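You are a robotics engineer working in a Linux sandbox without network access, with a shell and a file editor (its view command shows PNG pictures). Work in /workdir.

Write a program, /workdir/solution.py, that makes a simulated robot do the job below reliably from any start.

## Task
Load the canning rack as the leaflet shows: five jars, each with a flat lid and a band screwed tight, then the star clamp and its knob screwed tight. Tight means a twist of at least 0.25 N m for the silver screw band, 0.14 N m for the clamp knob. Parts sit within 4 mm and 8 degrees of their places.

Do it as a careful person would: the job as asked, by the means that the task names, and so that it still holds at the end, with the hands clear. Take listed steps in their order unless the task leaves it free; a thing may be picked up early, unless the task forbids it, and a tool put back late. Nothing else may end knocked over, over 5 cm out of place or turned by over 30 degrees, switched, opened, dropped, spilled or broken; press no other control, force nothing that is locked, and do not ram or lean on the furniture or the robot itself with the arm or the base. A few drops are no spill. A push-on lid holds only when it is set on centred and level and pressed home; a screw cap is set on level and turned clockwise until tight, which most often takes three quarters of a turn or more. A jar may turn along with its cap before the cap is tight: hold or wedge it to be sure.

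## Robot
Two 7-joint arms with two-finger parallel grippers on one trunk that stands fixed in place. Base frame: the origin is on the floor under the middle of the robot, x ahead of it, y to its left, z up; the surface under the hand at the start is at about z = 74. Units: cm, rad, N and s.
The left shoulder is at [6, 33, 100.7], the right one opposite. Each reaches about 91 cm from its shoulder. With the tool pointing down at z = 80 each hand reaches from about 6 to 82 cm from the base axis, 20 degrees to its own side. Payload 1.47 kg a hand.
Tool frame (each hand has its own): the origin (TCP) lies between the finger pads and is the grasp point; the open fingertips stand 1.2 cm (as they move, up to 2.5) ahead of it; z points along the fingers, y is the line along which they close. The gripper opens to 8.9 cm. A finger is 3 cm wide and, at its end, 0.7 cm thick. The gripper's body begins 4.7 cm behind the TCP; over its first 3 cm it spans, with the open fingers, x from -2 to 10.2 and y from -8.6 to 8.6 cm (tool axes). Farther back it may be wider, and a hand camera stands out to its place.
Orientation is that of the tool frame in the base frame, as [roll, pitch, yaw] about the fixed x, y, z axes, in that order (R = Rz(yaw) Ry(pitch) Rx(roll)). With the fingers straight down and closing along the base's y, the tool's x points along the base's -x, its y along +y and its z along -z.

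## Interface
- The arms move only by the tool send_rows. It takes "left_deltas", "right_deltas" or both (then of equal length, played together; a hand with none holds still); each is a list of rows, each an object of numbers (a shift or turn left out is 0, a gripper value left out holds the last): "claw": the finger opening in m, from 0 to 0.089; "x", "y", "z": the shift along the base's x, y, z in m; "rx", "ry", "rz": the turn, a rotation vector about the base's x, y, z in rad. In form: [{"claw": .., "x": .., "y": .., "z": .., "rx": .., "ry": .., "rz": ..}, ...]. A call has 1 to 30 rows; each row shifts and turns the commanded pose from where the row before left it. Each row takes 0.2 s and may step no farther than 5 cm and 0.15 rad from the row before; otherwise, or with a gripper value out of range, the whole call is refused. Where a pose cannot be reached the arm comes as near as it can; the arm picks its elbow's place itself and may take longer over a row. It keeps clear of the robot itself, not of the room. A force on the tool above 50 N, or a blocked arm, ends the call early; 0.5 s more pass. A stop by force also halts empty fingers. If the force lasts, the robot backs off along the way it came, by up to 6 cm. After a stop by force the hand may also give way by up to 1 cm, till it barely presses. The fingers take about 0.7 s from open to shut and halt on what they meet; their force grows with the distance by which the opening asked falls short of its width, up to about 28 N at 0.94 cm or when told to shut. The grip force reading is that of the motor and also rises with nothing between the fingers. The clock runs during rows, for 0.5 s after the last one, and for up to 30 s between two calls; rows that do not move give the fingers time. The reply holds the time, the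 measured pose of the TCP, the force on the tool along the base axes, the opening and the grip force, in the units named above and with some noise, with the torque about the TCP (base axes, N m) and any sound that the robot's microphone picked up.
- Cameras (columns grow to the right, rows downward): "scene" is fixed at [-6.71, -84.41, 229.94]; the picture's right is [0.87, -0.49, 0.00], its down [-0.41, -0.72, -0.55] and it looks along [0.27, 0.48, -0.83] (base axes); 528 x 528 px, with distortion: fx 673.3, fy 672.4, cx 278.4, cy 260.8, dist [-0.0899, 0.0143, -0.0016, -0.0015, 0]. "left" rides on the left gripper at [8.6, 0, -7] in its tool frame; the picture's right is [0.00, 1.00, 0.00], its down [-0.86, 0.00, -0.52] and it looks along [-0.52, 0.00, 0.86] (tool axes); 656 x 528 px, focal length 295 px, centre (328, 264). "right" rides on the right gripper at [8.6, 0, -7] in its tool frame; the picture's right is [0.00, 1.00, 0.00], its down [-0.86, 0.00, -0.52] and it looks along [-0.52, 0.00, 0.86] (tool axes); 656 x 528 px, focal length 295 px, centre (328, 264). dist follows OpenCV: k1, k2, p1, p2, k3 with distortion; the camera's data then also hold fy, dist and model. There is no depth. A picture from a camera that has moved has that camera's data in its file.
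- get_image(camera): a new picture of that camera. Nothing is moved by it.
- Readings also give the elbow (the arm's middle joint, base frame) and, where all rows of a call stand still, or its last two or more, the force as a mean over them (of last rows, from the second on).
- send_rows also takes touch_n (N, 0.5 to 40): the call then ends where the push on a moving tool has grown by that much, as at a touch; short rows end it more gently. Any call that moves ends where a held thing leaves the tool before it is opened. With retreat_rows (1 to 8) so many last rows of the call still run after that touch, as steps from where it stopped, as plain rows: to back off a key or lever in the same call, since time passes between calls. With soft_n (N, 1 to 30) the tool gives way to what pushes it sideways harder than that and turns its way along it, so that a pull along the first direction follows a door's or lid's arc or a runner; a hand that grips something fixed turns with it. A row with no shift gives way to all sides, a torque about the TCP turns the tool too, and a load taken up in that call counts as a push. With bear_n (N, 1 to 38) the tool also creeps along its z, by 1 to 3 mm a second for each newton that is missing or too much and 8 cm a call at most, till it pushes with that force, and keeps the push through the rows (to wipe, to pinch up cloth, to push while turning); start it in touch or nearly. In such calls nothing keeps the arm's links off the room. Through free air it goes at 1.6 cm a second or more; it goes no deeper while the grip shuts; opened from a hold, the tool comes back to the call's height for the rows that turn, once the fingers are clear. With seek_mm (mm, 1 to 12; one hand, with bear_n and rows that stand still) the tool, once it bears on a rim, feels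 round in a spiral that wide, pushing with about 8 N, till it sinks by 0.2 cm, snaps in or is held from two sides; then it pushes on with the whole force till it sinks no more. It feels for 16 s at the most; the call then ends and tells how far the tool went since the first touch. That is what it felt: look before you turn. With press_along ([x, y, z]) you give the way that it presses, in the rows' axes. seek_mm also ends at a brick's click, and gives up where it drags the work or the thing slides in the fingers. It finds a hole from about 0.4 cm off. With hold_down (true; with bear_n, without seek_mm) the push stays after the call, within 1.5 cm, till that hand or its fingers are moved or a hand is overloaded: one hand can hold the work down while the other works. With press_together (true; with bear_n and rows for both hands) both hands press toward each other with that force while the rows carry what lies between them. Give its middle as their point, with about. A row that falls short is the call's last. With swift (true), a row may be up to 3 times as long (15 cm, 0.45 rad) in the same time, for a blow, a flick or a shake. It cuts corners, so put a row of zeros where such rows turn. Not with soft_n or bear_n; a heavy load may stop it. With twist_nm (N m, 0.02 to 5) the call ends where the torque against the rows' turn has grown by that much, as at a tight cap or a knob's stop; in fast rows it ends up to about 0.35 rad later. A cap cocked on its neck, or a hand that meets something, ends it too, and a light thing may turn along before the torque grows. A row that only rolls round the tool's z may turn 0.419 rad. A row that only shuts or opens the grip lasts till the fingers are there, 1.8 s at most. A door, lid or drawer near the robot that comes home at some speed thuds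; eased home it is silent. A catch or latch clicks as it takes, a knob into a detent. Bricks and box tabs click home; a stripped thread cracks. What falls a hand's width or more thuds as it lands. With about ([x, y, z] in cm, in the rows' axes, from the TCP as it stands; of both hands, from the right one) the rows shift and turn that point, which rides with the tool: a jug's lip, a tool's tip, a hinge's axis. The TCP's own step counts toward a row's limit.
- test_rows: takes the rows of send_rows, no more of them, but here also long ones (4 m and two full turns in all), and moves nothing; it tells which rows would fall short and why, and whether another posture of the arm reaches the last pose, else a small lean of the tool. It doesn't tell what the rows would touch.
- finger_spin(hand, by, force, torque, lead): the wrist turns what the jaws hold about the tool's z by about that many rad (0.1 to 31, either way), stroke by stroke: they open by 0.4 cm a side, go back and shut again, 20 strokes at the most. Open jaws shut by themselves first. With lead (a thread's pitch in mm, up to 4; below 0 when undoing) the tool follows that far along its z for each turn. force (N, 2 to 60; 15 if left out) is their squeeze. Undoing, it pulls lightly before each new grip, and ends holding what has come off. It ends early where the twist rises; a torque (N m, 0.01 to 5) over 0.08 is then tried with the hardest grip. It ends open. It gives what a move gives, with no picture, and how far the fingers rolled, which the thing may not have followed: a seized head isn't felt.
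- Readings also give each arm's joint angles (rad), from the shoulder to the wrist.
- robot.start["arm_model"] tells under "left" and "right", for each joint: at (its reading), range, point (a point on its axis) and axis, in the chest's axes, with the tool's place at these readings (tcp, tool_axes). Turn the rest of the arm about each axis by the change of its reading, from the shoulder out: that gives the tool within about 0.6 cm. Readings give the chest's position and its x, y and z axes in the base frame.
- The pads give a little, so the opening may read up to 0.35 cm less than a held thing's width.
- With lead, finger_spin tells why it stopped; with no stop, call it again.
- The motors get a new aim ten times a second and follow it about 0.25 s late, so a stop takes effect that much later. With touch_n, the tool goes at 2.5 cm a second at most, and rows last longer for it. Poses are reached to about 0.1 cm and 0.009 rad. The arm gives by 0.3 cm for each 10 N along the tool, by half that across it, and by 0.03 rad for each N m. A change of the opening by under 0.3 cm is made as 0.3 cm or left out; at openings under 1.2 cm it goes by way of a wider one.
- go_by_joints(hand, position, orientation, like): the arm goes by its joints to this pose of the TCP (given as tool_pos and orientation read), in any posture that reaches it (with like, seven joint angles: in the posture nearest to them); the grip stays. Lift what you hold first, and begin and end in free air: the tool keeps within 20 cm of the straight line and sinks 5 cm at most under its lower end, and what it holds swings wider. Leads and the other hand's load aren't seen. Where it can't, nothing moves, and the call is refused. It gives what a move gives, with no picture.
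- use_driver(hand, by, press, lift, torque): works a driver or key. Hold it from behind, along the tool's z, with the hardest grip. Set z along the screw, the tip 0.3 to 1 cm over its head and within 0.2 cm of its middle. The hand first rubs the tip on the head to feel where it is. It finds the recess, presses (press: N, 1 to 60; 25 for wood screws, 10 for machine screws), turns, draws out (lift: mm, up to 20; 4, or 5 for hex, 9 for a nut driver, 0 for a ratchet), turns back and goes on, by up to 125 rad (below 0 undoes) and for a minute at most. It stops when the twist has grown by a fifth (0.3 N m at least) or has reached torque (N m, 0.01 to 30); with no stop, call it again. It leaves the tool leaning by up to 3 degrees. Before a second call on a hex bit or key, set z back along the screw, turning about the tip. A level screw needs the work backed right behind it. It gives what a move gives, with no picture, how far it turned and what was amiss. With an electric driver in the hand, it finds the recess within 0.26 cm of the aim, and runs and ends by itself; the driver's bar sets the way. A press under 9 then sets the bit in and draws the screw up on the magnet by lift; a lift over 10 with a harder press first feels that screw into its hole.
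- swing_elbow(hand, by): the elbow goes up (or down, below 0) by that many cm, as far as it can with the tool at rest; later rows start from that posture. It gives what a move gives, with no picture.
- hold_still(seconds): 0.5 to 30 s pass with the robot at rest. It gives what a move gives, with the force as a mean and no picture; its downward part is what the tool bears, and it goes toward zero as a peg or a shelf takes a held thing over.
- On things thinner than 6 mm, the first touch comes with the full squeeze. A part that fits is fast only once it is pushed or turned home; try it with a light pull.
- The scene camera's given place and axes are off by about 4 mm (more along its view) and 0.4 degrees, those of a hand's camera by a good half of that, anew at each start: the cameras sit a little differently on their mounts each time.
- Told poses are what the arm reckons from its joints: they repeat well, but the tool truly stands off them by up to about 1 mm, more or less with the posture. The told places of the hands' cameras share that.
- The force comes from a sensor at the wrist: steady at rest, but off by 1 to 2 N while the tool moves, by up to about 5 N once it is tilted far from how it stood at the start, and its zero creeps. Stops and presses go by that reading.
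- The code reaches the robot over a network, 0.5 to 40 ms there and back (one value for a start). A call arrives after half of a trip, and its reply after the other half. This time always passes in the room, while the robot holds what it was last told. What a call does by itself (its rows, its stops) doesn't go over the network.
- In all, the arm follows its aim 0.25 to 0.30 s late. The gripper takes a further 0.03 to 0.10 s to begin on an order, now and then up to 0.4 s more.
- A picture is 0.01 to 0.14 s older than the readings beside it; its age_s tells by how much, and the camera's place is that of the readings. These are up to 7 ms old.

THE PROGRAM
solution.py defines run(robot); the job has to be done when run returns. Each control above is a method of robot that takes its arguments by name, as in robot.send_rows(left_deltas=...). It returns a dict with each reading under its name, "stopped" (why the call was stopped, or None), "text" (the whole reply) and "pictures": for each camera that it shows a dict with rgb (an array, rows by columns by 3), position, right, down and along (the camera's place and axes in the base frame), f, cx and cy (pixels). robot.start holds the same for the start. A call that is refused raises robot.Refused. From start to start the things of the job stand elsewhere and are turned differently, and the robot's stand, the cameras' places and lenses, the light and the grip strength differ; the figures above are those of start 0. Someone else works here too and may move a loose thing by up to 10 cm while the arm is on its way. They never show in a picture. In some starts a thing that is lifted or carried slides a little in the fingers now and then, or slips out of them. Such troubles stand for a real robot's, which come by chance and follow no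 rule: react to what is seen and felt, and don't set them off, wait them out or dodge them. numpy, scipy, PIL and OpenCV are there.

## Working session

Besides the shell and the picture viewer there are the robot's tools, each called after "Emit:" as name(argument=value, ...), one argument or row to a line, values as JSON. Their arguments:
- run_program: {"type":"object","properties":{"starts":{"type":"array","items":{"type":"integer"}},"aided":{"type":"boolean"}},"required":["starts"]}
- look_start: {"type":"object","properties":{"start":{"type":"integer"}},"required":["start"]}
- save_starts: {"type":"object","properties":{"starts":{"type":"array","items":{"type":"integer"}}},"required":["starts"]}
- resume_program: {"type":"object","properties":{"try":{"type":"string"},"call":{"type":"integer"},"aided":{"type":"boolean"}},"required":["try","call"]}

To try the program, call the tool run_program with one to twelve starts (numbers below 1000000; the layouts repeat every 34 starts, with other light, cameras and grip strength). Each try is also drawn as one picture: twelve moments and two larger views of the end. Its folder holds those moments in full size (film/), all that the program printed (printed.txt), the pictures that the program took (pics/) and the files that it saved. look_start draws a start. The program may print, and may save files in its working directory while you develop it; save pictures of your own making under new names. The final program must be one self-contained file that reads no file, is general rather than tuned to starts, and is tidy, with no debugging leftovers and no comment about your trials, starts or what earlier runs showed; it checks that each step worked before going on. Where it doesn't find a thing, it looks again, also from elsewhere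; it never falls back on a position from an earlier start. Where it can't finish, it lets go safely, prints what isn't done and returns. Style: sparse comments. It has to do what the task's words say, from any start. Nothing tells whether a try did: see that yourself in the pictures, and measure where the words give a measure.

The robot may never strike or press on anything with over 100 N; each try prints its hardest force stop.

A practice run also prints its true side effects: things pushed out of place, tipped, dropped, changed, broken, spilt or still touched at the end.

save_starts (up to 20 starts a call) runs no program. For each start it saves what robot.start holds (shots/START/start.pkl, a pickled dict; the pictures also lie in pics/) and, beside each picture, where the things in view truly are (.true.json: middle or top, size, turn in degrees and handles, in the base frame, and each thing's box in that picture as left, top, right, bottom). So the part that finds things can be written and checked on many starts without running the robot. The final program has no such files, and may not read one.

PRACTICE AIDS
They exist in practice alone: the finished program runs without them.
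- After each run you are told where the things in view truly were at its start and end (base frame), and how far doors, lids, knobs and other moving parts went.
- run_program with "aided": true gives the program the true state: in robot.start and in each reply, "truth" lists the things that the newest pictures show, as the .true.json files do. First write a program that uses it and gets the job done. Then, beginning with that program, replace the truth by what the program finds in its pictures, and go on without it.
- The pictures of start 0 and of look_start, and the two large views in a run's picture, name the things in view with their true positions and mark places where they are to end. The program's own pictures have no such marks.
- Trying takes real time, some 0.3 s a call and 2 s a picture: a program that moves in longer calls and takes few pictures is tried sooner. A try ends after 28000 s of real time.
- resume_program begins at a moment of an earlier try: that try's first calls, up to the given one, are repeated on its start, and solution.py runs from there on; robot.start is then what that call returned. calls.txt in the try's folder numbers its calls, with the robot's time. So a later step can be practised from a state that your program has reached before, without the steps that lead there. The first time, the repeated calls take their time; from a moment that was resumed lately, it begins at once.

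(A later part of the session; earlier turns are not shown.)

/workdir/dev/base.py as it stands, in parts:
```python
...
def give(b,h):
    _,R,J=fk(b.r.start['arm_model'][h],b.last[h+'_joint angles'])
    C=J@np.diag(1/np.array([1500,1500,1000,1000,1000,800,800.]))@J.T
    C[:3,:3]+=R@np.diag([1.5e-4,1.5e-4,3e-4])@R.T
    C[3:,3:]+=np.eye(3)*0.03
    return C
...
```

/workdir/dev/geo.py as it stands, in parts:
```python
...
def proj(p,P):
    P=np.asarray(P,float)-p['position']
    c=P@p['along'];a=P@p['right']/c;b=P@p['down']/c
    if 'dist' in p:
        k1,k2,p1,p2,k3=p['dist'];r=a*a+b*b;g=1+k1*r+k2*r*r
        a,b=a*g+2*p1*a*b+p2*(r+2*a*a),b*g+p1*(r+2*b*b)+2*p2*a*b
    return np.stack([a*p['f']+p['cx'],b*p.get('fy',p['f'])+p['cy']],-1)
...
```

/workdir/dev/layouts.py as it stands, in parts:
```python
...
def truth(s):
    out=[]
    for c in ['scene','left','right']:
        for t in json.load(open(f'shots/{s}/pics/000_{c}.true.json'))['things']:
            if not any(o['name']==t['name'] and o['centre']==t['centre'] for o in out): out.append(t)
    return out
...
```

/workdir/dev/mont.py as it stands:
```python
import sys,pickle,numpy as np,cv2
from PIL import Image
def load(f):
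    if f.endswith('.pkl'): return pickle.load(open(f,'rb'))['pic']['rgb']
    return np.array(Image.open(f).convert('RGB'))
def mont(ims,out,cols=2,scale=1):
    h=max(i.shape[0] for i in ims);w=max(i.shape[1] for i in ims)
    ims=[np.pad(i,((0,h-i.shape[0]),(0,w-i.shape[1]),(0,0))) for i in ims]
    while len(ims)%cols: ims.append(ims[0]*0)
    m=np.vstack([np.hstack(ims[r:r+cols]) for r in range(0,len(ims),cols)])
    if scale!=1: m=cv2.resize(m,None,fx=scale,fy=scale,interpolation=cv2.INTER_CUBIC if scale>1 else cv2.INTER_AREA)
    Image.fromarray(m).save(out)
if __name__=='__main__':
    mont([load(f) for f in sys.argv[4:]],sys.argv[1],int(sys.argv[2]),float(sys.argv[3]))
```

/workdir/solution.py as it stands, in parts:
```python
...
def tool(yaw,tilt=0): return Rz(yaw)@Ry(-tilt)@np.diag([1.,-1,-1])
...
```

Emit:
resume_program(
  try="runs/015_start0",
  call=109,
  aided=true,
)

```text
start 0: the program ran to its end; ended at 298 s after 132 calls; force stops 0; side effects: cr band2 is still touched; picture: runs/016_start0/film.png
truly, at the start (base frame, cm): round canning rack middle [52.4, 8.0, 79.6], turned -91.0 degrees; open strawberry jam jar middle [44.1, 34.3, 77.6], turned -109.0 degrees; flat gold lid middle [60.3, -11.8, 76.0], turned -83.0 degrees; open strawberry jam jar middle [35.1, 16.6, 77.6], turned 43.0 degrees; flat gold lid middle [61.3, -19.9, 76.0], turned -83.0 degrees; open strawberry jam jar middle [33.3, 40.4, 77.6], turned -31.0 degrees; flat gold lid middle [62.3, -28.1, 76.0], turned -83.0 degrees; open strawberry jam jar middle [44.0, 45.1, 77.6], turned 13.0 degrees; flat gold lid middle [53.0, -16.8, 76.0], turned -83.0 degrees; open strawberry jam jar middle [47.8, 57.0, 77.6], turned 97.0 degrees; flat gold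 lid middle [54.0, -24.9, 76.0], turned -83.0 degrees; blue star clamp middle [70.9, 37.2, 77.0], turned -63.0 degrees; silver screw band middle [32.9, 7.7, 74.7], turned 11.0 degrees; silver screw band middle [33.8, -1.5, 74.7], turned 65.0 degrees; silver screw band middle [42.8, -24.4, 74.7], turned 98.0 degrees; silver screw band middle [42.1, -38.0, 74.7], turned -27.0 degrees
truly, at the end (base frame, cm): round canning rack middle [52.3, 7.9, 79.6], turned -92.0 degrees; open strawberry jam jar middle [46.5, 12.5, 78.3], turned 35.0 degrees; flat gold lid middle [60.3, -11.8, 76.0], turned -83.0 degrees; open strawberry jam jar middle [35.1, 16.6, 77.6], turned 43.0 degrees; flat gold lid middle [61.3, -19.9, 76.0], turned -83.0 degrees; open strawberry jam jar middle [33.3, 40.4, 77.6], turned -31.0 degrees; flat gold lid middle [62.3, -28.1, 76.0], turned -83.0 degrees; open strawberry jam jar middle [44.0, 45.1, 77.6], turned 13.0 degrees; flat gold lid middle [46.5, 12.4, 81.9], turned 134.0 degrees; open strawberry jam jar middle [47.8, 57.0, 77.6], turned 97.0 degrees; flat gold lid middle [54.0, -24.9, 76.0], turned -83.0 degrees; blue star clamp middle [70.9, 37.2, 77.0], turned -63.0 degrees; silver screw band middle [32.9, 7.7, 74.7], turned 11.0 degrees; silver screw band middle [33.8, -1.5, 74.7], turned 65.0 degrees; silver screw band middle [46.5, 12.4, 81.5], turned -2.0 degrees; silver screw band middle [42.1, -38.0, 74.7], turned -27.0 degrees
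13 (0, 0)
[-160, -60, 170] z 83.57 yaw 1.171 F [-0.2, -0.8, 13.4] Tz 0.01 g 5.4 
[-162, -62, 164] z 83.49 yaw 1.056 F [0.6, -0.3, 11.5] Tz 0.17 g 5.43 
[-168, -69, 158] z 83.41 yaw 0.936 F [-0.1, 0.0, 12.1] Tz 0.2 g 5.43 
[-174, -75, 151] z 83.37 yaw 0.818 F [-0.8, -1.4, 13.7] Tz 0.18 g 5.43 
[179, -82, 144] z 83.34 yaw 0.695 F [1.3, -0.3, 12.0] Tz 0.2 g 5.43 
15 (0, 0)
[178, -82, 144] z 83.52 yaw 1.169 F [0.7, 0.2, 14.2] Tz 0.01 g 5.43 
[173, -87, 138] z 83.37 yaw 1.054 F [-0.4, -2.0, 14.0] Tz 0.22 g 5.43 
[167, -93, 132] z 83.33 yaw 0.943 F [2.6, 1.5, 13.2] Tz 0.31 g 5.43 
[161, -100, 126] z 83.26 yaw 0.82 F [0.4, 0.7, 13.9] Tz 0.2 g 5.43 
[154, -107, 119] z 83.21 yaw 0.696 F [2.1, 1.5, 14.0] Tz 0.26 g 5.43 
12 (0, 7)
[153, -107, 118] z 83.67 yaw 1.164 F [-6.6, 2.5, 12.4] Tz -0.09 g 5.49 
[149, -112, 113] z 83.56 yaw 1.062 F [-4.4, 4.4, 10.0] Tz 0.29 g 5.53 
[143, -117, 108] z 83.5 yaw 0.939 F [-5.5, 3.7, 10.6] Tz 0.31 g 5.53 
[140, -121, 103] z 83.36 yaw 0.82 F [-5.3, 4.3, 10.1] Tz 0.33 g 5.53 
[134, -127, 98] z 83.23 yaw 0.7 F [-5.2, 4.0, 10.4] Tz 0.31 g 5.53 
12 (0, -7)
[133, -128, 97] z 83.65 yaw 1.236 F [6.0, -3.0, 12.8] Tz 0.01 g 5.43 
[128, -133, 91] z 83.57 yaw 1.124 F [4.9, -2.9, 11.4] Tz 0.24 g 5.43 
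[123, -139, 86] z 83.45 yaw 1.009 F [7.7, -2.3, 10.2] Tz 0.32 g 5.49 
[116, -145, 80] z 83.36 yaw 0.885 F [6.1, -3.3, 10.4] Tz 0.35 g 5.49 
[110, -151, 73] z 83.29 yaw 0.766 F [6.9, -2.6, 9.9] Tz 0.39 g 5.49 
12 (6, 0)
[108, -153, 72] z 83.57 yaw 0.805 F [-3.9, -4.1, 12.3] Tz 0.0 g 5.43 
[103, -158, 66] z 83.48 yaw 0.696 F [-2.3, -1.5, 9.9] Tz 0.21 g 5.43 
[97, -164, 60] z 83.38 yaw 0.574 F [-3.1, -1.9, 9.8] Tz 0.22 g 5.43 
[92, -170, 55] z 83.32 yaw 0.457 F [-2.7, -1.8, 10.7] Tz 0.25 g 5.49 
[86, -175, 49] z 83.22 yaw 0.34 F [-4.6, -2.9, 10.6] Tz 0.27 g 5.49 
12 (-6, 0)
[85, -176, 48] z 83.58 yaw 0.836 F [2.0, 2.8, 13.1] Tz 0.01 g 5.4 
[80, 179, 43] z 83.51 yaw 0.728 F [3.4, 1.6, 11.8] Tz 0.3 g 5.43 
[75, 173, 37] z 83.37 yaw 0.611 F [4.8, 3.3, 10.5] Tz 0.34 g 5.43 
[69, 167, 31] z 83.21 yaw 0.489 F [3.5, 2.7, 10.7] Tz 0.27 g 5.49 
[62, 161, 25] z 83.08 yaw 0.363 F [3.8, 2.6, 10.5] Tz 0.27 g 5.49 
8 (0, 10)
[62, 160, 24] z 83.61 yaw 0.874 F [-7.0, 6.9, 8.0] Tz -0.1 g 5.43 
[56, 155, 19] z 83.59 yaw 0.772 F [-5.1, 6.5, 7.3] Tz 0.33 g 5.43 
[50, 148, 12] z 83.58 yaw 0.649 F [-6.6, 7.2, 7.3] Tz 0.24 g 5.43 
[43, 142, 6] z 83.58 yaw 0.531 F [-5.6, 7.7, 8.6] Tz 0.33 g 5.49 
[37, 135, -1] z 83.59 yaw 0.415 F [-5.9, 7.5, 7.9] Tz 0.36 g 5.49
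```

Emit:
save_starts(
  starts=[34,35,36,37,38,39,40,41,42,43,44,45,46,47,48,49,50,51,52,53],
)

```text
shots/34: start.pkl, pics/000_scene.true.json, pics/000_right.true.json, pics/000_left.true.json
shots/35: start.pkl, pics/000_scene.true.json, pics/000_right.true.json, pics/000_left.true.json
shots/36: start.pkl, pics/000_scene.true.json, pics/000_right.true.json, pics/000_left.true.json
shots/37: start.pkl, pics/000_scene.true.json, pics/000_right.true.json, pics/000_left.true.json
shots/38: start.pkl, pics/000_scene.true.json, pics/000_right.true.json, pics/000_left.true.json
shots/39: start.pkl, pics/000_scene.true.json, pics/000_right.true.json, pics/000_left.true.json
shots/40: start.pkl, pics/000_scene.true.json, pics/000_right.true.json, pics/000_left.true.json
shots/41: start.pkl, pics/000_scene.true.json, pics/000_right.true.json, pics/000_left.true.json
shots/42: start.pkl, pics/000_scene.true.json, pics/000_right.true.json, pics/000_left.true.json
shots/43: start.pkl, pics/000_scene.true.json, pics/000_right.true.json, pics/000_left.true.json
shots/44: start.pkl, pics/000_scene.true.json, pics/000_right.true.json, pics/000_left.true.json
shots/45: start.pkl, pics/000_scene.true.json, pics/000_right.true.json, pics/000_left.true.json
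shots/46: start.pkl, pics/000_scene.true.json, pics/000_right.true.json, pics/000_left.true.json
shots/47: start.pkl, pics/000_scene.true.json, pics/000_right.true.json, pics/000_left.true.json
shots/48: start.pkl, pics/000_scene.true.json, pics/000_right.true.json, pics/000_left.true.json
shots/49: start.pkl, pics/000_scene.true.json, pics/000_right.true.json, pics/000_left.true.json
shots/50: start.pkl, pics/000_scene.true.json, pics/000_right.true.json, pics/000_left.true.json
shots/51: start.pkl, pics/000_scene.true.json, pics/000_right.true.json, pics/000_left.true.json
shots/52: start.pkl, pics/000_scene.true.json, pics/000_right.true.json, pics/000_left.true.json
shots/53: start.pkl, pics/000_scene.true.json, pics/000_right.true.json, pics/000_left.true.json
```

```bash
cd /workdir
cat > dev/t.py <<'E'
import sys; sys.path.insert(0,'dev')
from geo import *
from layouts import truth
import os
S={}
for s in range(54):
    d=pickle.load(open(f'shots/{s}/start.pkl','rb'))
    for c in ['left','right']:
        p=d['pictures'][c]; im=cv2.GaussianBlur(p['rgb'],(0,0),1).astype(float)
        def add(n,P):
            u,v=proj(p,P)
            if 3<u<652 and 3<v<300: S.setdefault(n,[]).append(im[int(v),int(u)])
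        S.setdefault('table',[]).append(np.median(im[100:300].reshape(-1,3),0))
        S.setdefault('body',[]).append(np.median(im[505:520,250:400].reshape(-1,3),0))
        for t in truth(s):
            x,y,z=t['centre']; n=t['name']
            if 'jar' in n: add('jam',[x,y,80])
            if 'lid' in n: add('lid',[x,y+1.6,76.3]); add('board',[x-3.6,y,75])
            if 'band' in n: add('band',[x,y+2.35,75.5]); add('bandin',[x,y,75.5])
            if 'rack' in n: add('rack',[x-3,y,76.5]); add('rack',[x,y+3,76.5])
            if 'star' in n: add('star',[x,y+1.0,77.8])
np.set_printoptions(precision=2,suppress=True,linewidth=150)
for n,v in S.items():
    v=np.array(v)+1; q=[2,15,50,85,98]
    print(n.ljust(7),len(v),'R',np.percentile(v[:,0],q).round(),'G/R',np.percentile(v[:,1]/v[:,0],q),'B/R',np.percentile(v[:,2]/v[:,0],q))
ims=[pickle.load(open(f'shots/{s}/start.pkl','rb'))['pictures'][c]['rgb'][:340] for s in [2,5,6,9,26,31] for c in ['right','left']]
mont(ims,'dev/v.png',4,0.7)
E
python3 dev/t.py
```

```text
table   108 R [ 97. 113. 126. 143. 156.] G/R [0.5  0.52 0.55 0.59 0.61] B/R [0.18 0.2  0.23 0.28 0.32]
body    108 R [113. 136. 192. 221. 248.] G/R [0.74 0.81 0.92 0.97 1.02] B/R [0.49 0.67 0.81 0.91 0.99]
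rack    140 R [142. 151. 169. 188. 207.] G/R [0.86 0.89 0.93 0.97 1.02] B/R [0.64 0.67 0.74 0.83 0.9 ]
jam     183 R [137. 152. 173. 195. 213.] G/R [0.02 0.04 0.06 0.17 0.23] B/R [0.01 0.02 0.04 0.12 0.17]
board   248 R [114. 137. 168. 196. 219.] G/R [0.66 0.7  0.75 0.8  0.86] B/R [0.26 0.3  0.36 0.42 0.49]
lid     141 R [ 87. 120. 150. 172. 195.] G/R [0.66 0.69 0.72 0.77 0.8 ] B/R [0.03 0.05 0.08 0.11 0.13]
band    360 R [ 57. 108. 142. 180. 224.] G/R [0.6  0.81 0.89 0.95 1.  ] B/R [0.32 0.59 0.69 0.8  0.95]
bandin  351 R [10. 26. 49. 71. 92.] G/R [0.29 0.37 0.48 0.56 0.63] B/R [0.1  0.12 0.18 0.28 0.4 ]
star    6 R [32. 34. 38. 56. 66.] G/R [1.34 1.57 1.77 1.85 1.98] B/R [2.12 2.81 3.21 3.43 3.84]
```

View /workdir/dev/v.png

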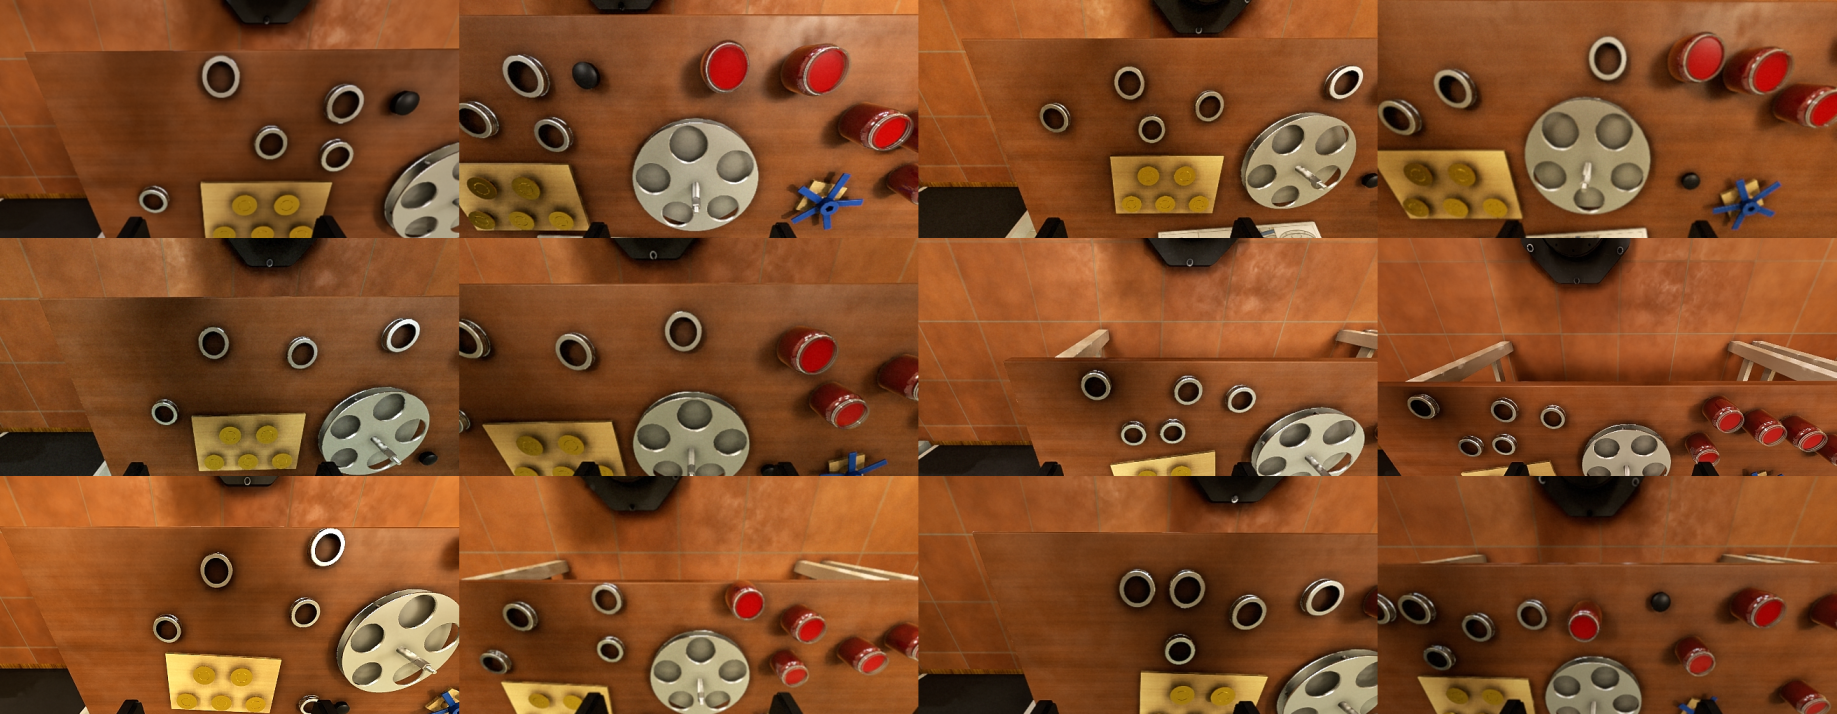

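```bash
cd /workdir; mkdir -p src; cat > src/a_head.py <<'E'
"""Load a canning rack: jars, lids, bands, star clamp and knob, in the leaflet's order."""
from dataclasses import dataclass

import cv2
import numpy as np
from scipy.optimize import least_squares
from scipy.spatial.transform import Rotation

TABLE = 74.0
UP = np.array([0.0, 0.0, 1.0])
FIFTH = 2 * np.pi / 5


class Trouble(Exception):
    """A step did not work out."""


def spin(vector):
    return Rotation.from_rotvec(vector).as_matrix()


def frame(yaw, lean=0.0):
    """Tool axes with the camera towards yaw and the fingers leaning that way."""
    return spin([0, 0, yaw]) @ spin([0, -lean, 0]) @ np.diag([1.0, -1.0, -1.0])


def wrap(angle, period=2 * np.pi):
    return (angle + period / 2) % period - period / 2


def heading(angle):
    return np.stack([np.cos(angle), np.sin(angle), np.zeros_like(angle)], -1)


def at(point, z):
    return np.array([point[0], point[1], z], float)


def apart(a, b):
    return float(np.hypot(a[0] - b[0], a[1] - b[1]))


def tip_length(gap):
    """How far the fingertips stand ahead of the TCP at this opening."""
    return np.sqrt(5.5 ** 2 - (gap / 2 - 0.9) ** 2) - 3.0
E
cat > src/c_arm.py <<'E'


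CAMERA = np.array([8.6, 0.0, -7.0])
JOINT_STIFFNESS = np.array([1500, 1500, 1000, 1000, 1000, 800, 800.0])


class Arm:
    def __init__(self, robot, side, readings):
        self.robot, self.side, self.readings = robot, side, readings
        self.model = robot.start["arm_model"][side]
        self.shoulder = np.add(robot.start["chest position"], self.model["point"][0])
        self.mount = np.zeros(6)

    def read(self, name):
        return np.array(self.readings[f"{self.side}_{name}"], float)

    pos = property(lambda self: self.read("tool_pos"))
    force = property(lambda self: self.read("contact_force"))
    twist = property(lambda self: self.read("wrist_torque")[2])
    gap = property(lambda self: float(self.read("finger_gap")))
    axes = property(lambda self: Rotation.from_euler("xyz", self.read("orientation")).as_matrix())
    lean = property(lambda self: np.arcsin(self.axes[2, 0]))

    @property
    def yaw(self):
        """The tool's yaw, unwrapped by the wrist's roll."""
        roll = self.read("joint angles")[6] * np.sign(self.model["axis"][6][2])
        guess = self.bearing(self.pos) + roll
        return guess + wrap(np.arctan2(self.axes[1, 0], self.axes[0, 0]) - guess)

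    def bearing(self, point):
        return np.arctan2(point[1] - self.shoulder[1], point[0] - self.shoulder[0])

    def stretch(self, pos, axes):
        """Distance from shoulder to wrist at this pose."""
        z = axes[:, 2]
        line = pos - 24.7 * z - self.shoulder
        out = line - z * (line @ z)
        return np.linalg.norm(line - 7.6 * out / np.linalg.norm(out))

    def reaches(self, pos, axes):
        return 20.0 < self.stretch(pos, axes) < 64.0

    def send(self, rows, **options):
        """Play rows; returns why the arm stopped early, or None."""
        for i in range(0, len(rows), 30):
            reply = self.robot.send_rows(**{self.side + "_deltas": rows[i:i + 30]}, **options)
            self.readings.update(reply)
            if reply["stopped"]:
                return reply["stopped"]
        return None

    @staticmethod
    def row(shift=(0, 0, 0), turn=(0, 0, 0)):
        values = [*(np.array(shift) / 100), *turn]
        return dict(zip(("x", "y", "z", "rx", "ry", "rz"), map(float, values)))

    def path(self, stops, step=4.5):
        """Rows from the present pose through stops of (position, yaw, lean)."""
        rows, axes = [], self.axes
        last = np.array([*self.pos, self.yaw, self.lean])
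        for pos, yaw, lean in stops:
            change = np.array([*pos, yaw, lean]) - last
            count = int(max(np.linalg.norm(change[:3]) / step, np.linalg.norm(change[3:]) / 0.13)) + 1
            for k in range(1, count + 1):
                turned = frame(*(last + change * k / count)[3:])
                rows.append(self.row(change[:3] / count, Rotation.from_matrix(turned @ axes.T).as_rotvec()))
                axes = turned
            last = last + change
        return rows

    def move(self, pos, yaw, lean, step=4.5, **options):
        return self.send(self.path([(pos, yaw, lean)], step) + [{}], **options)

    def jaws(self, gap):
        return self.send([{"claw": float(np.clip(gap, 0, 8.9)) / 100}])

    def look(self):
        return View(self.robot.get_image(camera=self.side)["pictures"][self.side], self.mount)

    @staticmethod
    def viewpoint(target, distance, yaw, lean, off_axis=0.17):
        """TCP position that puts the target that far from the camera, off_axis from the tool's z."""
        off_axis = max(off_axis, min(lean, 0.26))
        ray = np.array([-np.sin(off_axis), 0, np.cos(off_axis)])
        return target - frame(yaw, lean) @ (CAMERA + distance * ray)

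    def compliance(self):
        """Shift of the aim (cm) per newton of force on the tool."""
        turn, shift, points, axes = np.eye(3), np.zeros(3), [], []
        joints = zip(self.model["point"], self.model["axis"], self.read("joint angles") - self.model["at"])
        for point, axis, angle in joints:
            points.append(turn @ point + shift)
            axes.append(turn @ axis)
            about = spin(axes[-1] * angle)
            turn, shift = about @ turn, about @ (shift - points[-1]) + points[-1]
        levers = np.cross(axes, turn @ self.model["tcp"] + shift - np.array(points))
        return (levers.T / JOINT_STIFFNESS) @ levers / 100 + self.axes @ np.diag([0.015, 0.015, 0.03]) @ self.axes.T
E
cat > src/b_view.py <<'E'


class View:
    def __init__(self, picture, mount):
        self.picture = picture
        self.rgb = picture["rgb"].astype(np.float32)
        self.remount(mount)

    def remount(self, mount):
        told = np.column_stack([self.picture[k] for k in ("right", "down", "along")])
        self.eye = self.picture["position"] + told @ mount[:3]
        self.axes = told @ spin(mount[3:])

    def project(self, points):
        local = (points - self.eye) @ self.axes
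        depth = np.maximum(local[..., 2:], 1e-3)
        return local[..., :2] / depth * self.picture["f"] + [self.picture["cx"], self.picture["cy"]]
E
cat > dev/log.py <<'E'

# ---- dev overlay
import pickle, sys, time
class Logged:
    def __init__(s, robot):
        s._r=robot; s.start=robot.start; s.Refused=robot.Refused; s.n=0; s.last=robot.start; s.f=open('log.txt','w',buffering=1); s.truth=robot.start.get('truth'); s.tag=''
    def note(s,*a):
        print(*a,file=s.f)
    def get_image(s,camera):
        r=s._r.get_image(camera=camera); s.n+=1
        if r.get('truth'): s.truth=r['truth']
        p=dict(r['pictures'][camera]); p['rgb']=cv2.imencode('.png',p['rgb'])[1]
        pickle.dump({'pic':p,'cam':camera,'tag':s.tag,'truth':r.get('truth'),'last':{k:v for k,v in s.last.items() if k not in('pictures','truth','text','arm_model')}},open('v%04d.pkl'%s.n,'wb'))
        s.note(s.n,'PIC',camera,s.tag)
        return r
    def __getattr__(s,name):
        fn=getattr(s._r,name)
        def call(**k):
            r=fn(**k)
            if name=='test_rows': return r
            s.n+=1; s.last=r
            if r.get('truth'): s.truth=r['truth']
            h=k.get('hand') or ('left' if 'left_deltas' in k else 'right')
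            o={a:b for a,b in k.items() if 'deltas' not in a}
            ex=[t for t in r['text'].split('\n') if not t.startswith(('left_','right_','time','chest','right joints','left joints'))]
            s.note(s.n,h[0],'t%.0f'%r['time'],'n%d'%len(k.get(h+'_deltas',[])),o or '','p',r[h+'_tool_pos'],'o',r[h+'_orientation'],'F',r[h+'_contact_force'],'Tz',r[h+'_wrist_torque'][2],'g',r[h+'_finger_gap'],r[h+'_finger_force'],'j7',r[h+'_joint angles'][6],' | '.join(ex)[:230])
            return r
        return call
E
cat > dev/e6.py <<'E'
def run(robot):
    robot=Logged(robot); rd=dict(robot.start)
    A={s:Arm(robot,s,rd) for s in ('left','right')}
    T=list(robot.start['truth'])
    def of(n): return [np.array([*t['centre'][:2],t['foot_top_z'][1]]) for t in T if n in t['name']]
    def view(a,p,dist,dy,off=0.17,lean=None):
        yaw=a.bearing(p)+dy
        for l in ([lean] if lean is not None else np.arange(0,.7,.05)):
            q=a.viewpoint(p,dist,yaw,l,off); q[2]=max(q[2],80)
            if a.reaches(q,frame(yaw,l)): break
        else: return
        h=max(92,q[2]); st=a.send(a.path([(at(a.pos,max(a.pos[2],90)),a.yaw,a.lean),(at(q,h),yaw,l),(q,yaw,l)])+[{},{}]); a.look()
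    park={'left':[35,50,103],'right':[35,-48,103]}
    for s,a in A.items(): a.move(park[s],a.bearing(park[s]),0)
    for s,a in A.items():
        robot.tag='survey'
        for p in ([(45,50),(70,50),(70,15),(45,15)] if s=='left' else [(45,-25),(70,-25)]):
            q=np.array([p[0]-6,p[1],104.]); a.move(q,0,0.3); a.look()
        robot.tag='cal'
        b=min(of('band'),key=lambda p:abs(apart(p,a.shoulder)-48))
        for dist,dy,off in [(17,-1.6,.17),(17,0,.17),(17,1.6,.17),(28,1.6,.17),(28,-1.6,.17),(22,-1.6,.6),(22,1.6,.6)]: view(a,b,dist,dy,off,0)
        robot.tag='rack'; view(a,at(of('rack')[0],76.5),24,0,.3); view(a,at(of('rack')[0],76.5),24,1.2,.3)
        for n in (['jar','star'] if s=='left' else ['lid','band']):
            robot.tag=n
            for p in of(n)[:3]: view(a,p,15,0)
        a.move(at(a.pos,95),a.yaw,a.lean); a.move(park[s],a.bearing(park[s]),0)
E
cat src/a_head.py src/b_view.py src/c_arm.py dev/log.py dev/e6.py > solution.py
```

```text
(no output)
```

Emit:
run_program(
  starts=[3,42],
  aided=true,
)

```text
start 3: the program ran to its end; ended at 137 s after 74 calls; force stops 0; side effects: none; picture: runs/018_start3/film.png
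truly, at the start (base frame, cm): round canning rack middle [65.5, 10.0, 79.6], turned -90.0 degrees; open strawberry jam jar middle [48.3, 9.3, 77.6], turned -148.0 degrees; flat gold lid middle [72.9, -9.9, 76.0], turned -89.0 degrees; open strawberry jam jar middle [52.2, 38.5, 77.6], turned 148.0 degrees; flat gold lid middle [73.0, -18.1, 76.0], turned -89.0 degrees; open strawberry jam jar middle [53.2, 54.9, 77.6], turned -162.0 degrees; flat gold lid middle [73.1, -26.3, 76.0], turned -89.0 degrees; open strawberry jam jar middle [50.9, 27.1, 77.6], turned -112.0 degrees; flat gold lid middle [65.1, -14.1, 76.0], turned -89.0 degrees; open strawberry jam jar middle [60.9, 42.3, 77.6], turned -90.0 degrees; flat gold lid middle [65.2, -22.3, 76.0], turned -89.0 degrees; blue star clamp middle [76.5, 43.6, 77.0], turned -31.0 degrees; silver screw band middle [48.1, -7.8, 74.7], turned -8.0 degrees; silver screw band middle [54.9, -31.1, 74.7], turned 86.0 degrees; silver screw band middle [54.8, -16.9, 74.7], turned -98.0 degrees; silver screw band middle [83.1, 1.3, 74.7], turned -31.0 degrees
truly, at the end (base frame, cm): round canning rack middle [65.5, 10.0, 79.6], turned -90.0 degrees; open strawberry jam jar middle [48.3, 9.3, 77.6], turned -148.0 degrees; flat gold lid middle [72.9, -9.9, 76.0], turned -89.0 degrees; open strawberry jam jar middle [52.2, 38.5, 77.6], turned 148.0 degrees; flat gold lid middle [73.0, -18.1, 76.0], turned -89.0 degrees; open strawberry jam jar middle [53.2, 54.9, 77.6], turned -162.0 degrees; flat gold lid middle [73.1, -26.3, 76.0], turned -89.0 degrees; open strawberry jam jar middle [50.9, 27.1, 77.6], turned -112.0 degrees; flat gold lid middle [65.1, -14.1, 76.0], turned -89.0 degrees; open strawberry jam jar middle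 [60.9, 42.3, 77.6], turned -90.0 degrees; flat gold lid middle [65.2, -22.3, 76.0], turned -89.0 degrees; blue star clamp middle [76.5, 43.6, 77.0], turned -31.0 degrees; silver screw band middle [48.1, -7.8, 74.7], turned -8.0 degrees; silver screw band middle [54.9, -31.1, 74.7], turned 86.0 degrees; silver screw band middle [54.8, -16.9, 74.7], turned -98.0 degrees; silver screw band middle [83.1, 1.3, 74.7], turned -31.0 degrees

start 42: the program ran to its end; ended at 138 s after 74 calls; force stops 0; side effects: none; picture: runs/018_start42/film.png
truly, at the start (base frame, cm): round canning rack middle [68.0, 7.5, 79.6], turned -1.0 degrees; open strawberry jam jar middle [50.3, 21.8, 77.6], turned -162.0 degrees; flat gold lid middle [76.9, -11.8, 76.0], turned -94.0 degrees; open strawberry jam jar middle [59.1, 31.3, 77.6], turned -18.0 degrees; flat gold lid middle [76.3, -20.0, 76.0], turned -94.0 degrees; open strawberry jam jar middle [51.6, 45.6, 77.6], turned 24.0 degrees; flat gold lid middle [75.8, -28.2, 76.0], turned -94.0 degrees; open strawberry jam jar middle [49.5, 9.6, 77.6], turned -3.0 degrees; flat gold lid middle [68.8, -15.4, 76.0], turned -94.0 degrees; open strawberry jam jar middle [60.6, 41.8, 77.6], turned -93.0 degrees; flat gold lid middle [68.3, -23.6, 76.0], turned -94.0 degrees; blue star clamp middle [81.7, 40.4, 77.0], turned -90.0 degrees; silver screw band middle [46.4, -0.9, 74.7], turned -87.0 degrees; silver screw band middle [49.5, -14.4, 74.7], turned -82.0 degrees; silver screw band middle [57.8, -34.9, 74.7], turned -148.0 degrees; silver screw band middle [58.3, -12.4, 74.7], turned 6.0 degrees
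truly, at the end (base frame, cm): round canning rack middle [68.0, 7.5, 79.6], turned -1.0 degrees; open strawberry jam jar middle [50.3, 21.8, 77.6], turned -162.0 degrees; flat gold lid middle [76.9, -11.8, 76.0], turned -94.0 degrees; open strawberry jam jar middle [59.1, 31.3, 77.6], turned -18.0 degrees; flat gold lid middle [76.3, -20.0, 76.0], turned -94.0 degrees; open strawberry jam jar middle [51.6, 45.6, 77.6], turned 24.0 degrees; flat gold lid middle [75.8, -28.2, 76.0], turned -94.0 degrees; open strawberry jam jar middle [49.5, 9.6, 77.6], turned -3.0 degrees; flat gold lid middle [68.8, -15.4, 76.0], turned -94.0 degrees; open strawberry jam jar middle [60.6, 41.8, 77.6], turned -93.0 degrees; flat gold lid middle [68.3, -23.6, 76.0], turned -94.0 degrees; blue star clamp middle [81.7, 40.4, 77.0], turned -90.0 degrees; silver screw band middle [46.4, -0.9, 74.7], turned -87.0 degrees; silver screw band middle [49.5, -14.4, 74.7], turned -82.0 degrees; silver screw band middle [57.8, -34.9, 74.7], turned -148.0 degrees; silver screw band middle [58.3, -12.4, 74.7], turned 6.0 degrees
```

```bash
cd /workdir && ls src dev runs && wc -l src/* dev/*.py
```

```text
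dev:
base.py
e1.py
e2.py
e3.py
e4.py
e5.py
e6.py
geo.py
layouts.py
leaf.png
log.py
mont.py
reach.py
scenes0.png
scenes1.png
scenes2.png
t.py
top.py
top0.png
top1.png
v.png
v2.png

runs:
002_start1
004_start0
005_start0
006_start0
007_start0
008_start0
009_start0
010_start0
011_start0
012_start0
013_start0
014_start101
014_start102
014_start103
014_start104
014_start105
015_start0
016_start0
018_start3
018_start42

src:
a_head.py
b_view.py
c_arm.py
   45 src/a_head.py
   17 src/b_view.py
   98 src/c_arm.py
   74 dev/base.py
   15 dev/e1.py
   16 dev/e2.py
   26 dev/e3.py
   15 dev/e4.py
    5 dev/e5.py
   26 dev/e6.py
   26 dev/geo.py
   22 dev/layouts.py
   28 dev/log.py
   14 dev/mont.py
    8 dev/reach.py
   27 dev/t.py
   25 dev/top.py
  487 total
```

```bash
cd /workdir && cat src/a_head.py src/b_view.py src/c_arm.py dev/log.py dev/e6.py
```

```text
"""Load a canning rack: jars, lids, bands, star clamp and knob, in the leaflet's order."""
from dataclasses import dataclass

import cv2
import numpy as np
from scipy.optimize import least_squares
from scipy.spatial.transform import Rotation

TABLE = 74.0
UP = np.array([0.0, 0.0, 1.0])
FIFTH = 2 * np.pi / 5


class Trouble(Exception):
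    """A step did not work out."""


def spin(vector):
    return Rotation.from_rotvec(vector).as_matrix()


def frame(yaw, lean=0.0):
    """Tool axes with the camera towards yaw and the fingers leaning that way."""
    return spin([0, 0, yaw]) @ spin([0, -lean, 0]) @ np.diag([1.0, -1.0, -1.0])


def wrap(angle, period=2 * np.pi):
    return (angle + period / 2) % period - period / 2


def heading(angle):
    return np.stack([np.cos(angle), np.sin(angle), np.zeros_like(angle)], -1)


def at(point, z):
    return np.array([point[0], point[1], z], float)


def apart(a, b):
    return float(np.hypot(a[0] - b[0], a[1] - b[1]))


def tip_length(gap):
    """How far the fingertips stand ahead of the TCP at this opening."""
    return np.sqrt(5.5 ** 2 - (gap / 2 - 0.9) ** 2) - 3.0


class View:
    def __init__(self, picture, mount):
        self.picture = picture
        self.rgb = picture["rgb"].astype(np.float32)
        self.remount(mount)

    def remount(self, mount):
        told = np.column_stack([self.picture[k] for k in ("right", "down", "along")])
        self.eye = self.picture["position"] + told @ mount[:3]
        self.axes = told @ spin(mount[3:])

    def project(self, points):
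        local = (points - self.eye) @ self.axes
        depth = np.maximum(local[..., 2:], 1e-3)
        return local[..., :2] / depth * self.picture["f"] + [self.picture["cx"], self.picture["cy"]]


CAMERA = np.array([8.6, 0.0, -7.0])
JOINT_STIFFNESS = np.array([1500, 1500, 1000, 1000, 1000, 800, 800.0])


class Arm:
    def __init__(self, robot, side, readings):
        self.robot, self.side, self.readings = robot, side, readings
        self.model = robot.start["arm_model"][side]
        self.shoulder = np.add(robot.start["chest position"], self.model["point"][0])
        self.mount = np.zeros(6)

    def read(self, name):
        return np.array(self.readings[f"{self.side}_{name}"], float)

    pos = property(lambda self: self.read("tool_pos"))
    force = property(lambda self: self.read("contact_force"))
    twist = property(lambda self: self.read("wrist_torque")[2])
    gap = property(lambda self: float(self.read("finger_gap")))
    axes = property(lambda self: Rotation.from_euler("xyz", self.read("orientation")).as_matrix())
    lean = property(lambda self: np.arcsin(self.axes[2, 0]))

    @property
    def yaw(self):
        """The tool's yaw, unwrapped by the wrist's roll."""
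        roll = self.read("joint angles")[6] * np.sign(self.model["axis"][6][2])
        guess = self.bearing(self.pos) + roll
        return guess + wrap(np.arctan2(self.axes[1, 0], self.axes[0, 0]) - guess)

    def bearing(self, point):
        return np.arctan2(point[1] - self.shoulder[1], point[0] - self.shoulder[0])

    def stretch(self, pos, axes):
        """Distance from shoulder to wrist at this pose."""
        z = axes[:, 2]
        line = pos - 24.7 * z - self.shoulder
        out = line - z * (line @ z)
        return np.linalg.norm(line - 7.6 * out / np.linalg.norm(out))

    def reaches(self, pos, axes):
        return 20.0 < self.stretch(pos, axes) < 64.0

    def send(self, rows, **options):
        """Play rows; returns why the arm stopped early, or None."""
        for i in range(0, len(rows), 30):
            reply = self.robot.send_rows(**{self.side + "_deltas": rows[i:i + 30]}, **options)
            self.readings.update(reply)
            if reply["stopped"]:
                return reply["stopped"]
        return None

    @staticmethod
    def row(shift=(0, 0, 0), turn=(0, 0, 0)):
        values = [*(np.array(shift) / 100), *turn]
        return dict(zip(("x", "y", "z", "rx", "ry", "rz"), map(float, values)))

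    def path(self, stops, step=4.5):
        """Rows from the present pose through stops of (position, yaw, lean)."""
        rows, axes = [], self.axes
        last = np.array([*self.pos, self.yaw, self.lean])
        for pos, yaw, lean in stops:
            change = np.array([*pos, yaw, lean]) - last
            count = int(max(np.linalg.norm(change[:3]) / step, np.linalg.norm(change[3:]) / 0.13)) + 1
            for k in range(1, count + 1):
                turned = frame(*(last + change * k / count)[3:])
                rows.append(self.row(change[:3] / count, Rotation.from_matrix(turned @ axes.T).as_rotvec()))
                axes = turned
            last = last + change
        return rows

    def move(self, pos, yaw, lean, step=4.5, **options):
        return self.send(self.path([(pos, yaw, lean)], step) + [{}], **options)

    def jaws(self, gap):
        return self.send([{"claw": float(np.clip(gap, 0, 8.9)) / 100}])

    def look(self):
        return View(self.robot.get_image(camera=self.side)["pictures"][self.side], self.mount)

    @staticmethod
    def viewpoint(target, distance, yaw, lean, off_axis=0.17):
        """TCP position that puts the target that far from the camera, off_axis from the tool's z."""
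        off_axis = max(off_axis, min(lean, 0.26))
        ray = np.array([-np.sin(off_axis), 0, np.cos(off_axis)])
        return target - frame(yaw, lean) @ (CAMERA + distance * ray)

    def compliance(self):
        """Shift of the aim (cm) per newton of force on the tool."""
        turn, shift, points, axes = np.eye(3), np.zeros(3), [], []
        joints = zip(self.model["point"], self.model["axis"], self.read("joint angles") - self.model["at"])
        for point, axis, angle in joints:
            points.append(turn @ point + shift)
            axes.append(turn @ axis)
            about = spin(axes[-1] * angle)
            turn, shift = about @ turn, about @ (shift - points[-1]) + points[-1]
        levers = np.cross(axes, turn @ self.model["tcp"] + shift - np.array(points))
        return (levers.T / JOINT_STIFFNESS) @ levers / 100 + self.axes @ np.diag([0.015, 0.015, 0.03]) @ self.axes.T

# ---- dev overlay
import pickle, sys, time
class Logged:
    def __init__(s, robot):
        s._r=robot; s.start=robot.start; s.Refused=robot.Refused; s.n=0; s.last=robot.start; s.f=open('log.txt','w',buffering=1); s.truth=robot.start.get('truth'); s.tag=''
    def note(s,*a):
        print(*a,file=s.f)
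    def get_image(s,camera):
        r=s._r.get_image(camera=camera); s.n+=1
        if r.get('truth'): s.truth=r['truth']
        p=dict(r['pictures'][camera]); p['rgb']=cv2.imencode('.png',p['rgb'])[1]
        pickle.dump({'pic':p,'cam':camera,'tag':s.tag,'truth':r.get('truth'),'last':{k:v for k,v in s.last.items() if k not in('pictures','truth','text','arm_model')}},open('v%04d.pkl'%s.n,'wb'))
        s.note(s.n,'PIC',camera,s.tag)
        return r
    def __getattr__(s,name):
        fn=getattr(s._r,name)
        def call(**k):
            r=fn(**k)
            if name=='test_rows': return r
            s.n+=1; s.last=r
            if r.get('truth'): s.truth=r['truth']
            h=k.get('hand') or ('left' if 'left_deltas' in k else 'right')
            o={a:b for a,b in k.items() if 'deltas' not in a}
            ex=[t for t in r['text'].split('\n') if not t.startswith(('left_','right_','time','chest','right joints','left joints'))]
            s.note(s.n,h[0],'t%.0f'%r['time'],'n%d'%len(k.get(h+'_deltas',[])),o or '','p',r[h+'_tool_pos'],'o',r[h+'_orientation'],'F',r[h+'_contact_force'],'Tz',r[h+'_wrist_torque'][2],'g',r[h+'_finger_gap'],r[h+'_finger_force'],'j7',r[h+'_joint angles'][6],' | '.join(ex)[:230])
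            return r
        return call
def run(robot):
    robot=Logged(robot); rd=dict(robot.start)
    A={s:Arm(robot,s,rd) for s in ('left','right')}
    T=list(robot.start['truth'])
    def of(n): return [np.array([*t['centre'][:2],t['foot_top_z'][1]]) for t in T if n in t['name']]
    def view(a,p,dist,dy,off=0.17,lean=None):
        yaw=a.bearing(p)+dy
        for l in ([lean] if lean is not None else np.arange(0,.7,.05)):
            q=a.viewpoint(p,dist,yaw,l,off); q[2]=max(q[2],80)
            if a.reaches(q,frame(yaw,l)): break
        else: return
        h=max(92,q[2]); st=a.send(a.path([(at(a.pos,max(a.pos[2],90)),a.yaw,a.lean),(at(q,h),yaw,l),(q,yaw,l)])+[{},{}]); a.look()
    park={'left':[35,50,103],'right':[35,-48,103]}
    for s,a in A.items(): a.move(park[s],a.bearing(park[s]),0)
    for s,a in A.items():
        robot.tag='survey'
        for p in ([(45,50),(70,50),(70,15),(45,15)] if s=='left' else [(45,-25),(70,-25)]):
            q=np.array([p[0]-6,p[1],104.]); a.move(q,0,0.3); a.look()
        robot.tag='cal'
        b=min(of('band'),key=lambda p:abs(apart(p,a.shoulder)-48))
        for dist,dy,off in [(17,-1.6,.17),(17,0,.17),(17,1.6,.17),(28,1.6,.17),(28,-1.6,.17),(22,-1.6,.6),(22,1.6,.6)]: view(a,b,dist,dy,off,0)
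        robot.tag='rack'; view(a,at(of('rack')[0],76.5),24,0,.3); view(a,at(of('rack')[0],76.5),24,1.2,.3)
        for n in (['jar','star'] if s=='left' else ['lid','band']):
            robot.tag=n
            for p in of(n)[:3]: view(a,p,15,0)
        a.move(at(a.pos,95),a.yaw,a.lean); a.move(park[s],a.bearing(park[s]),0)
```

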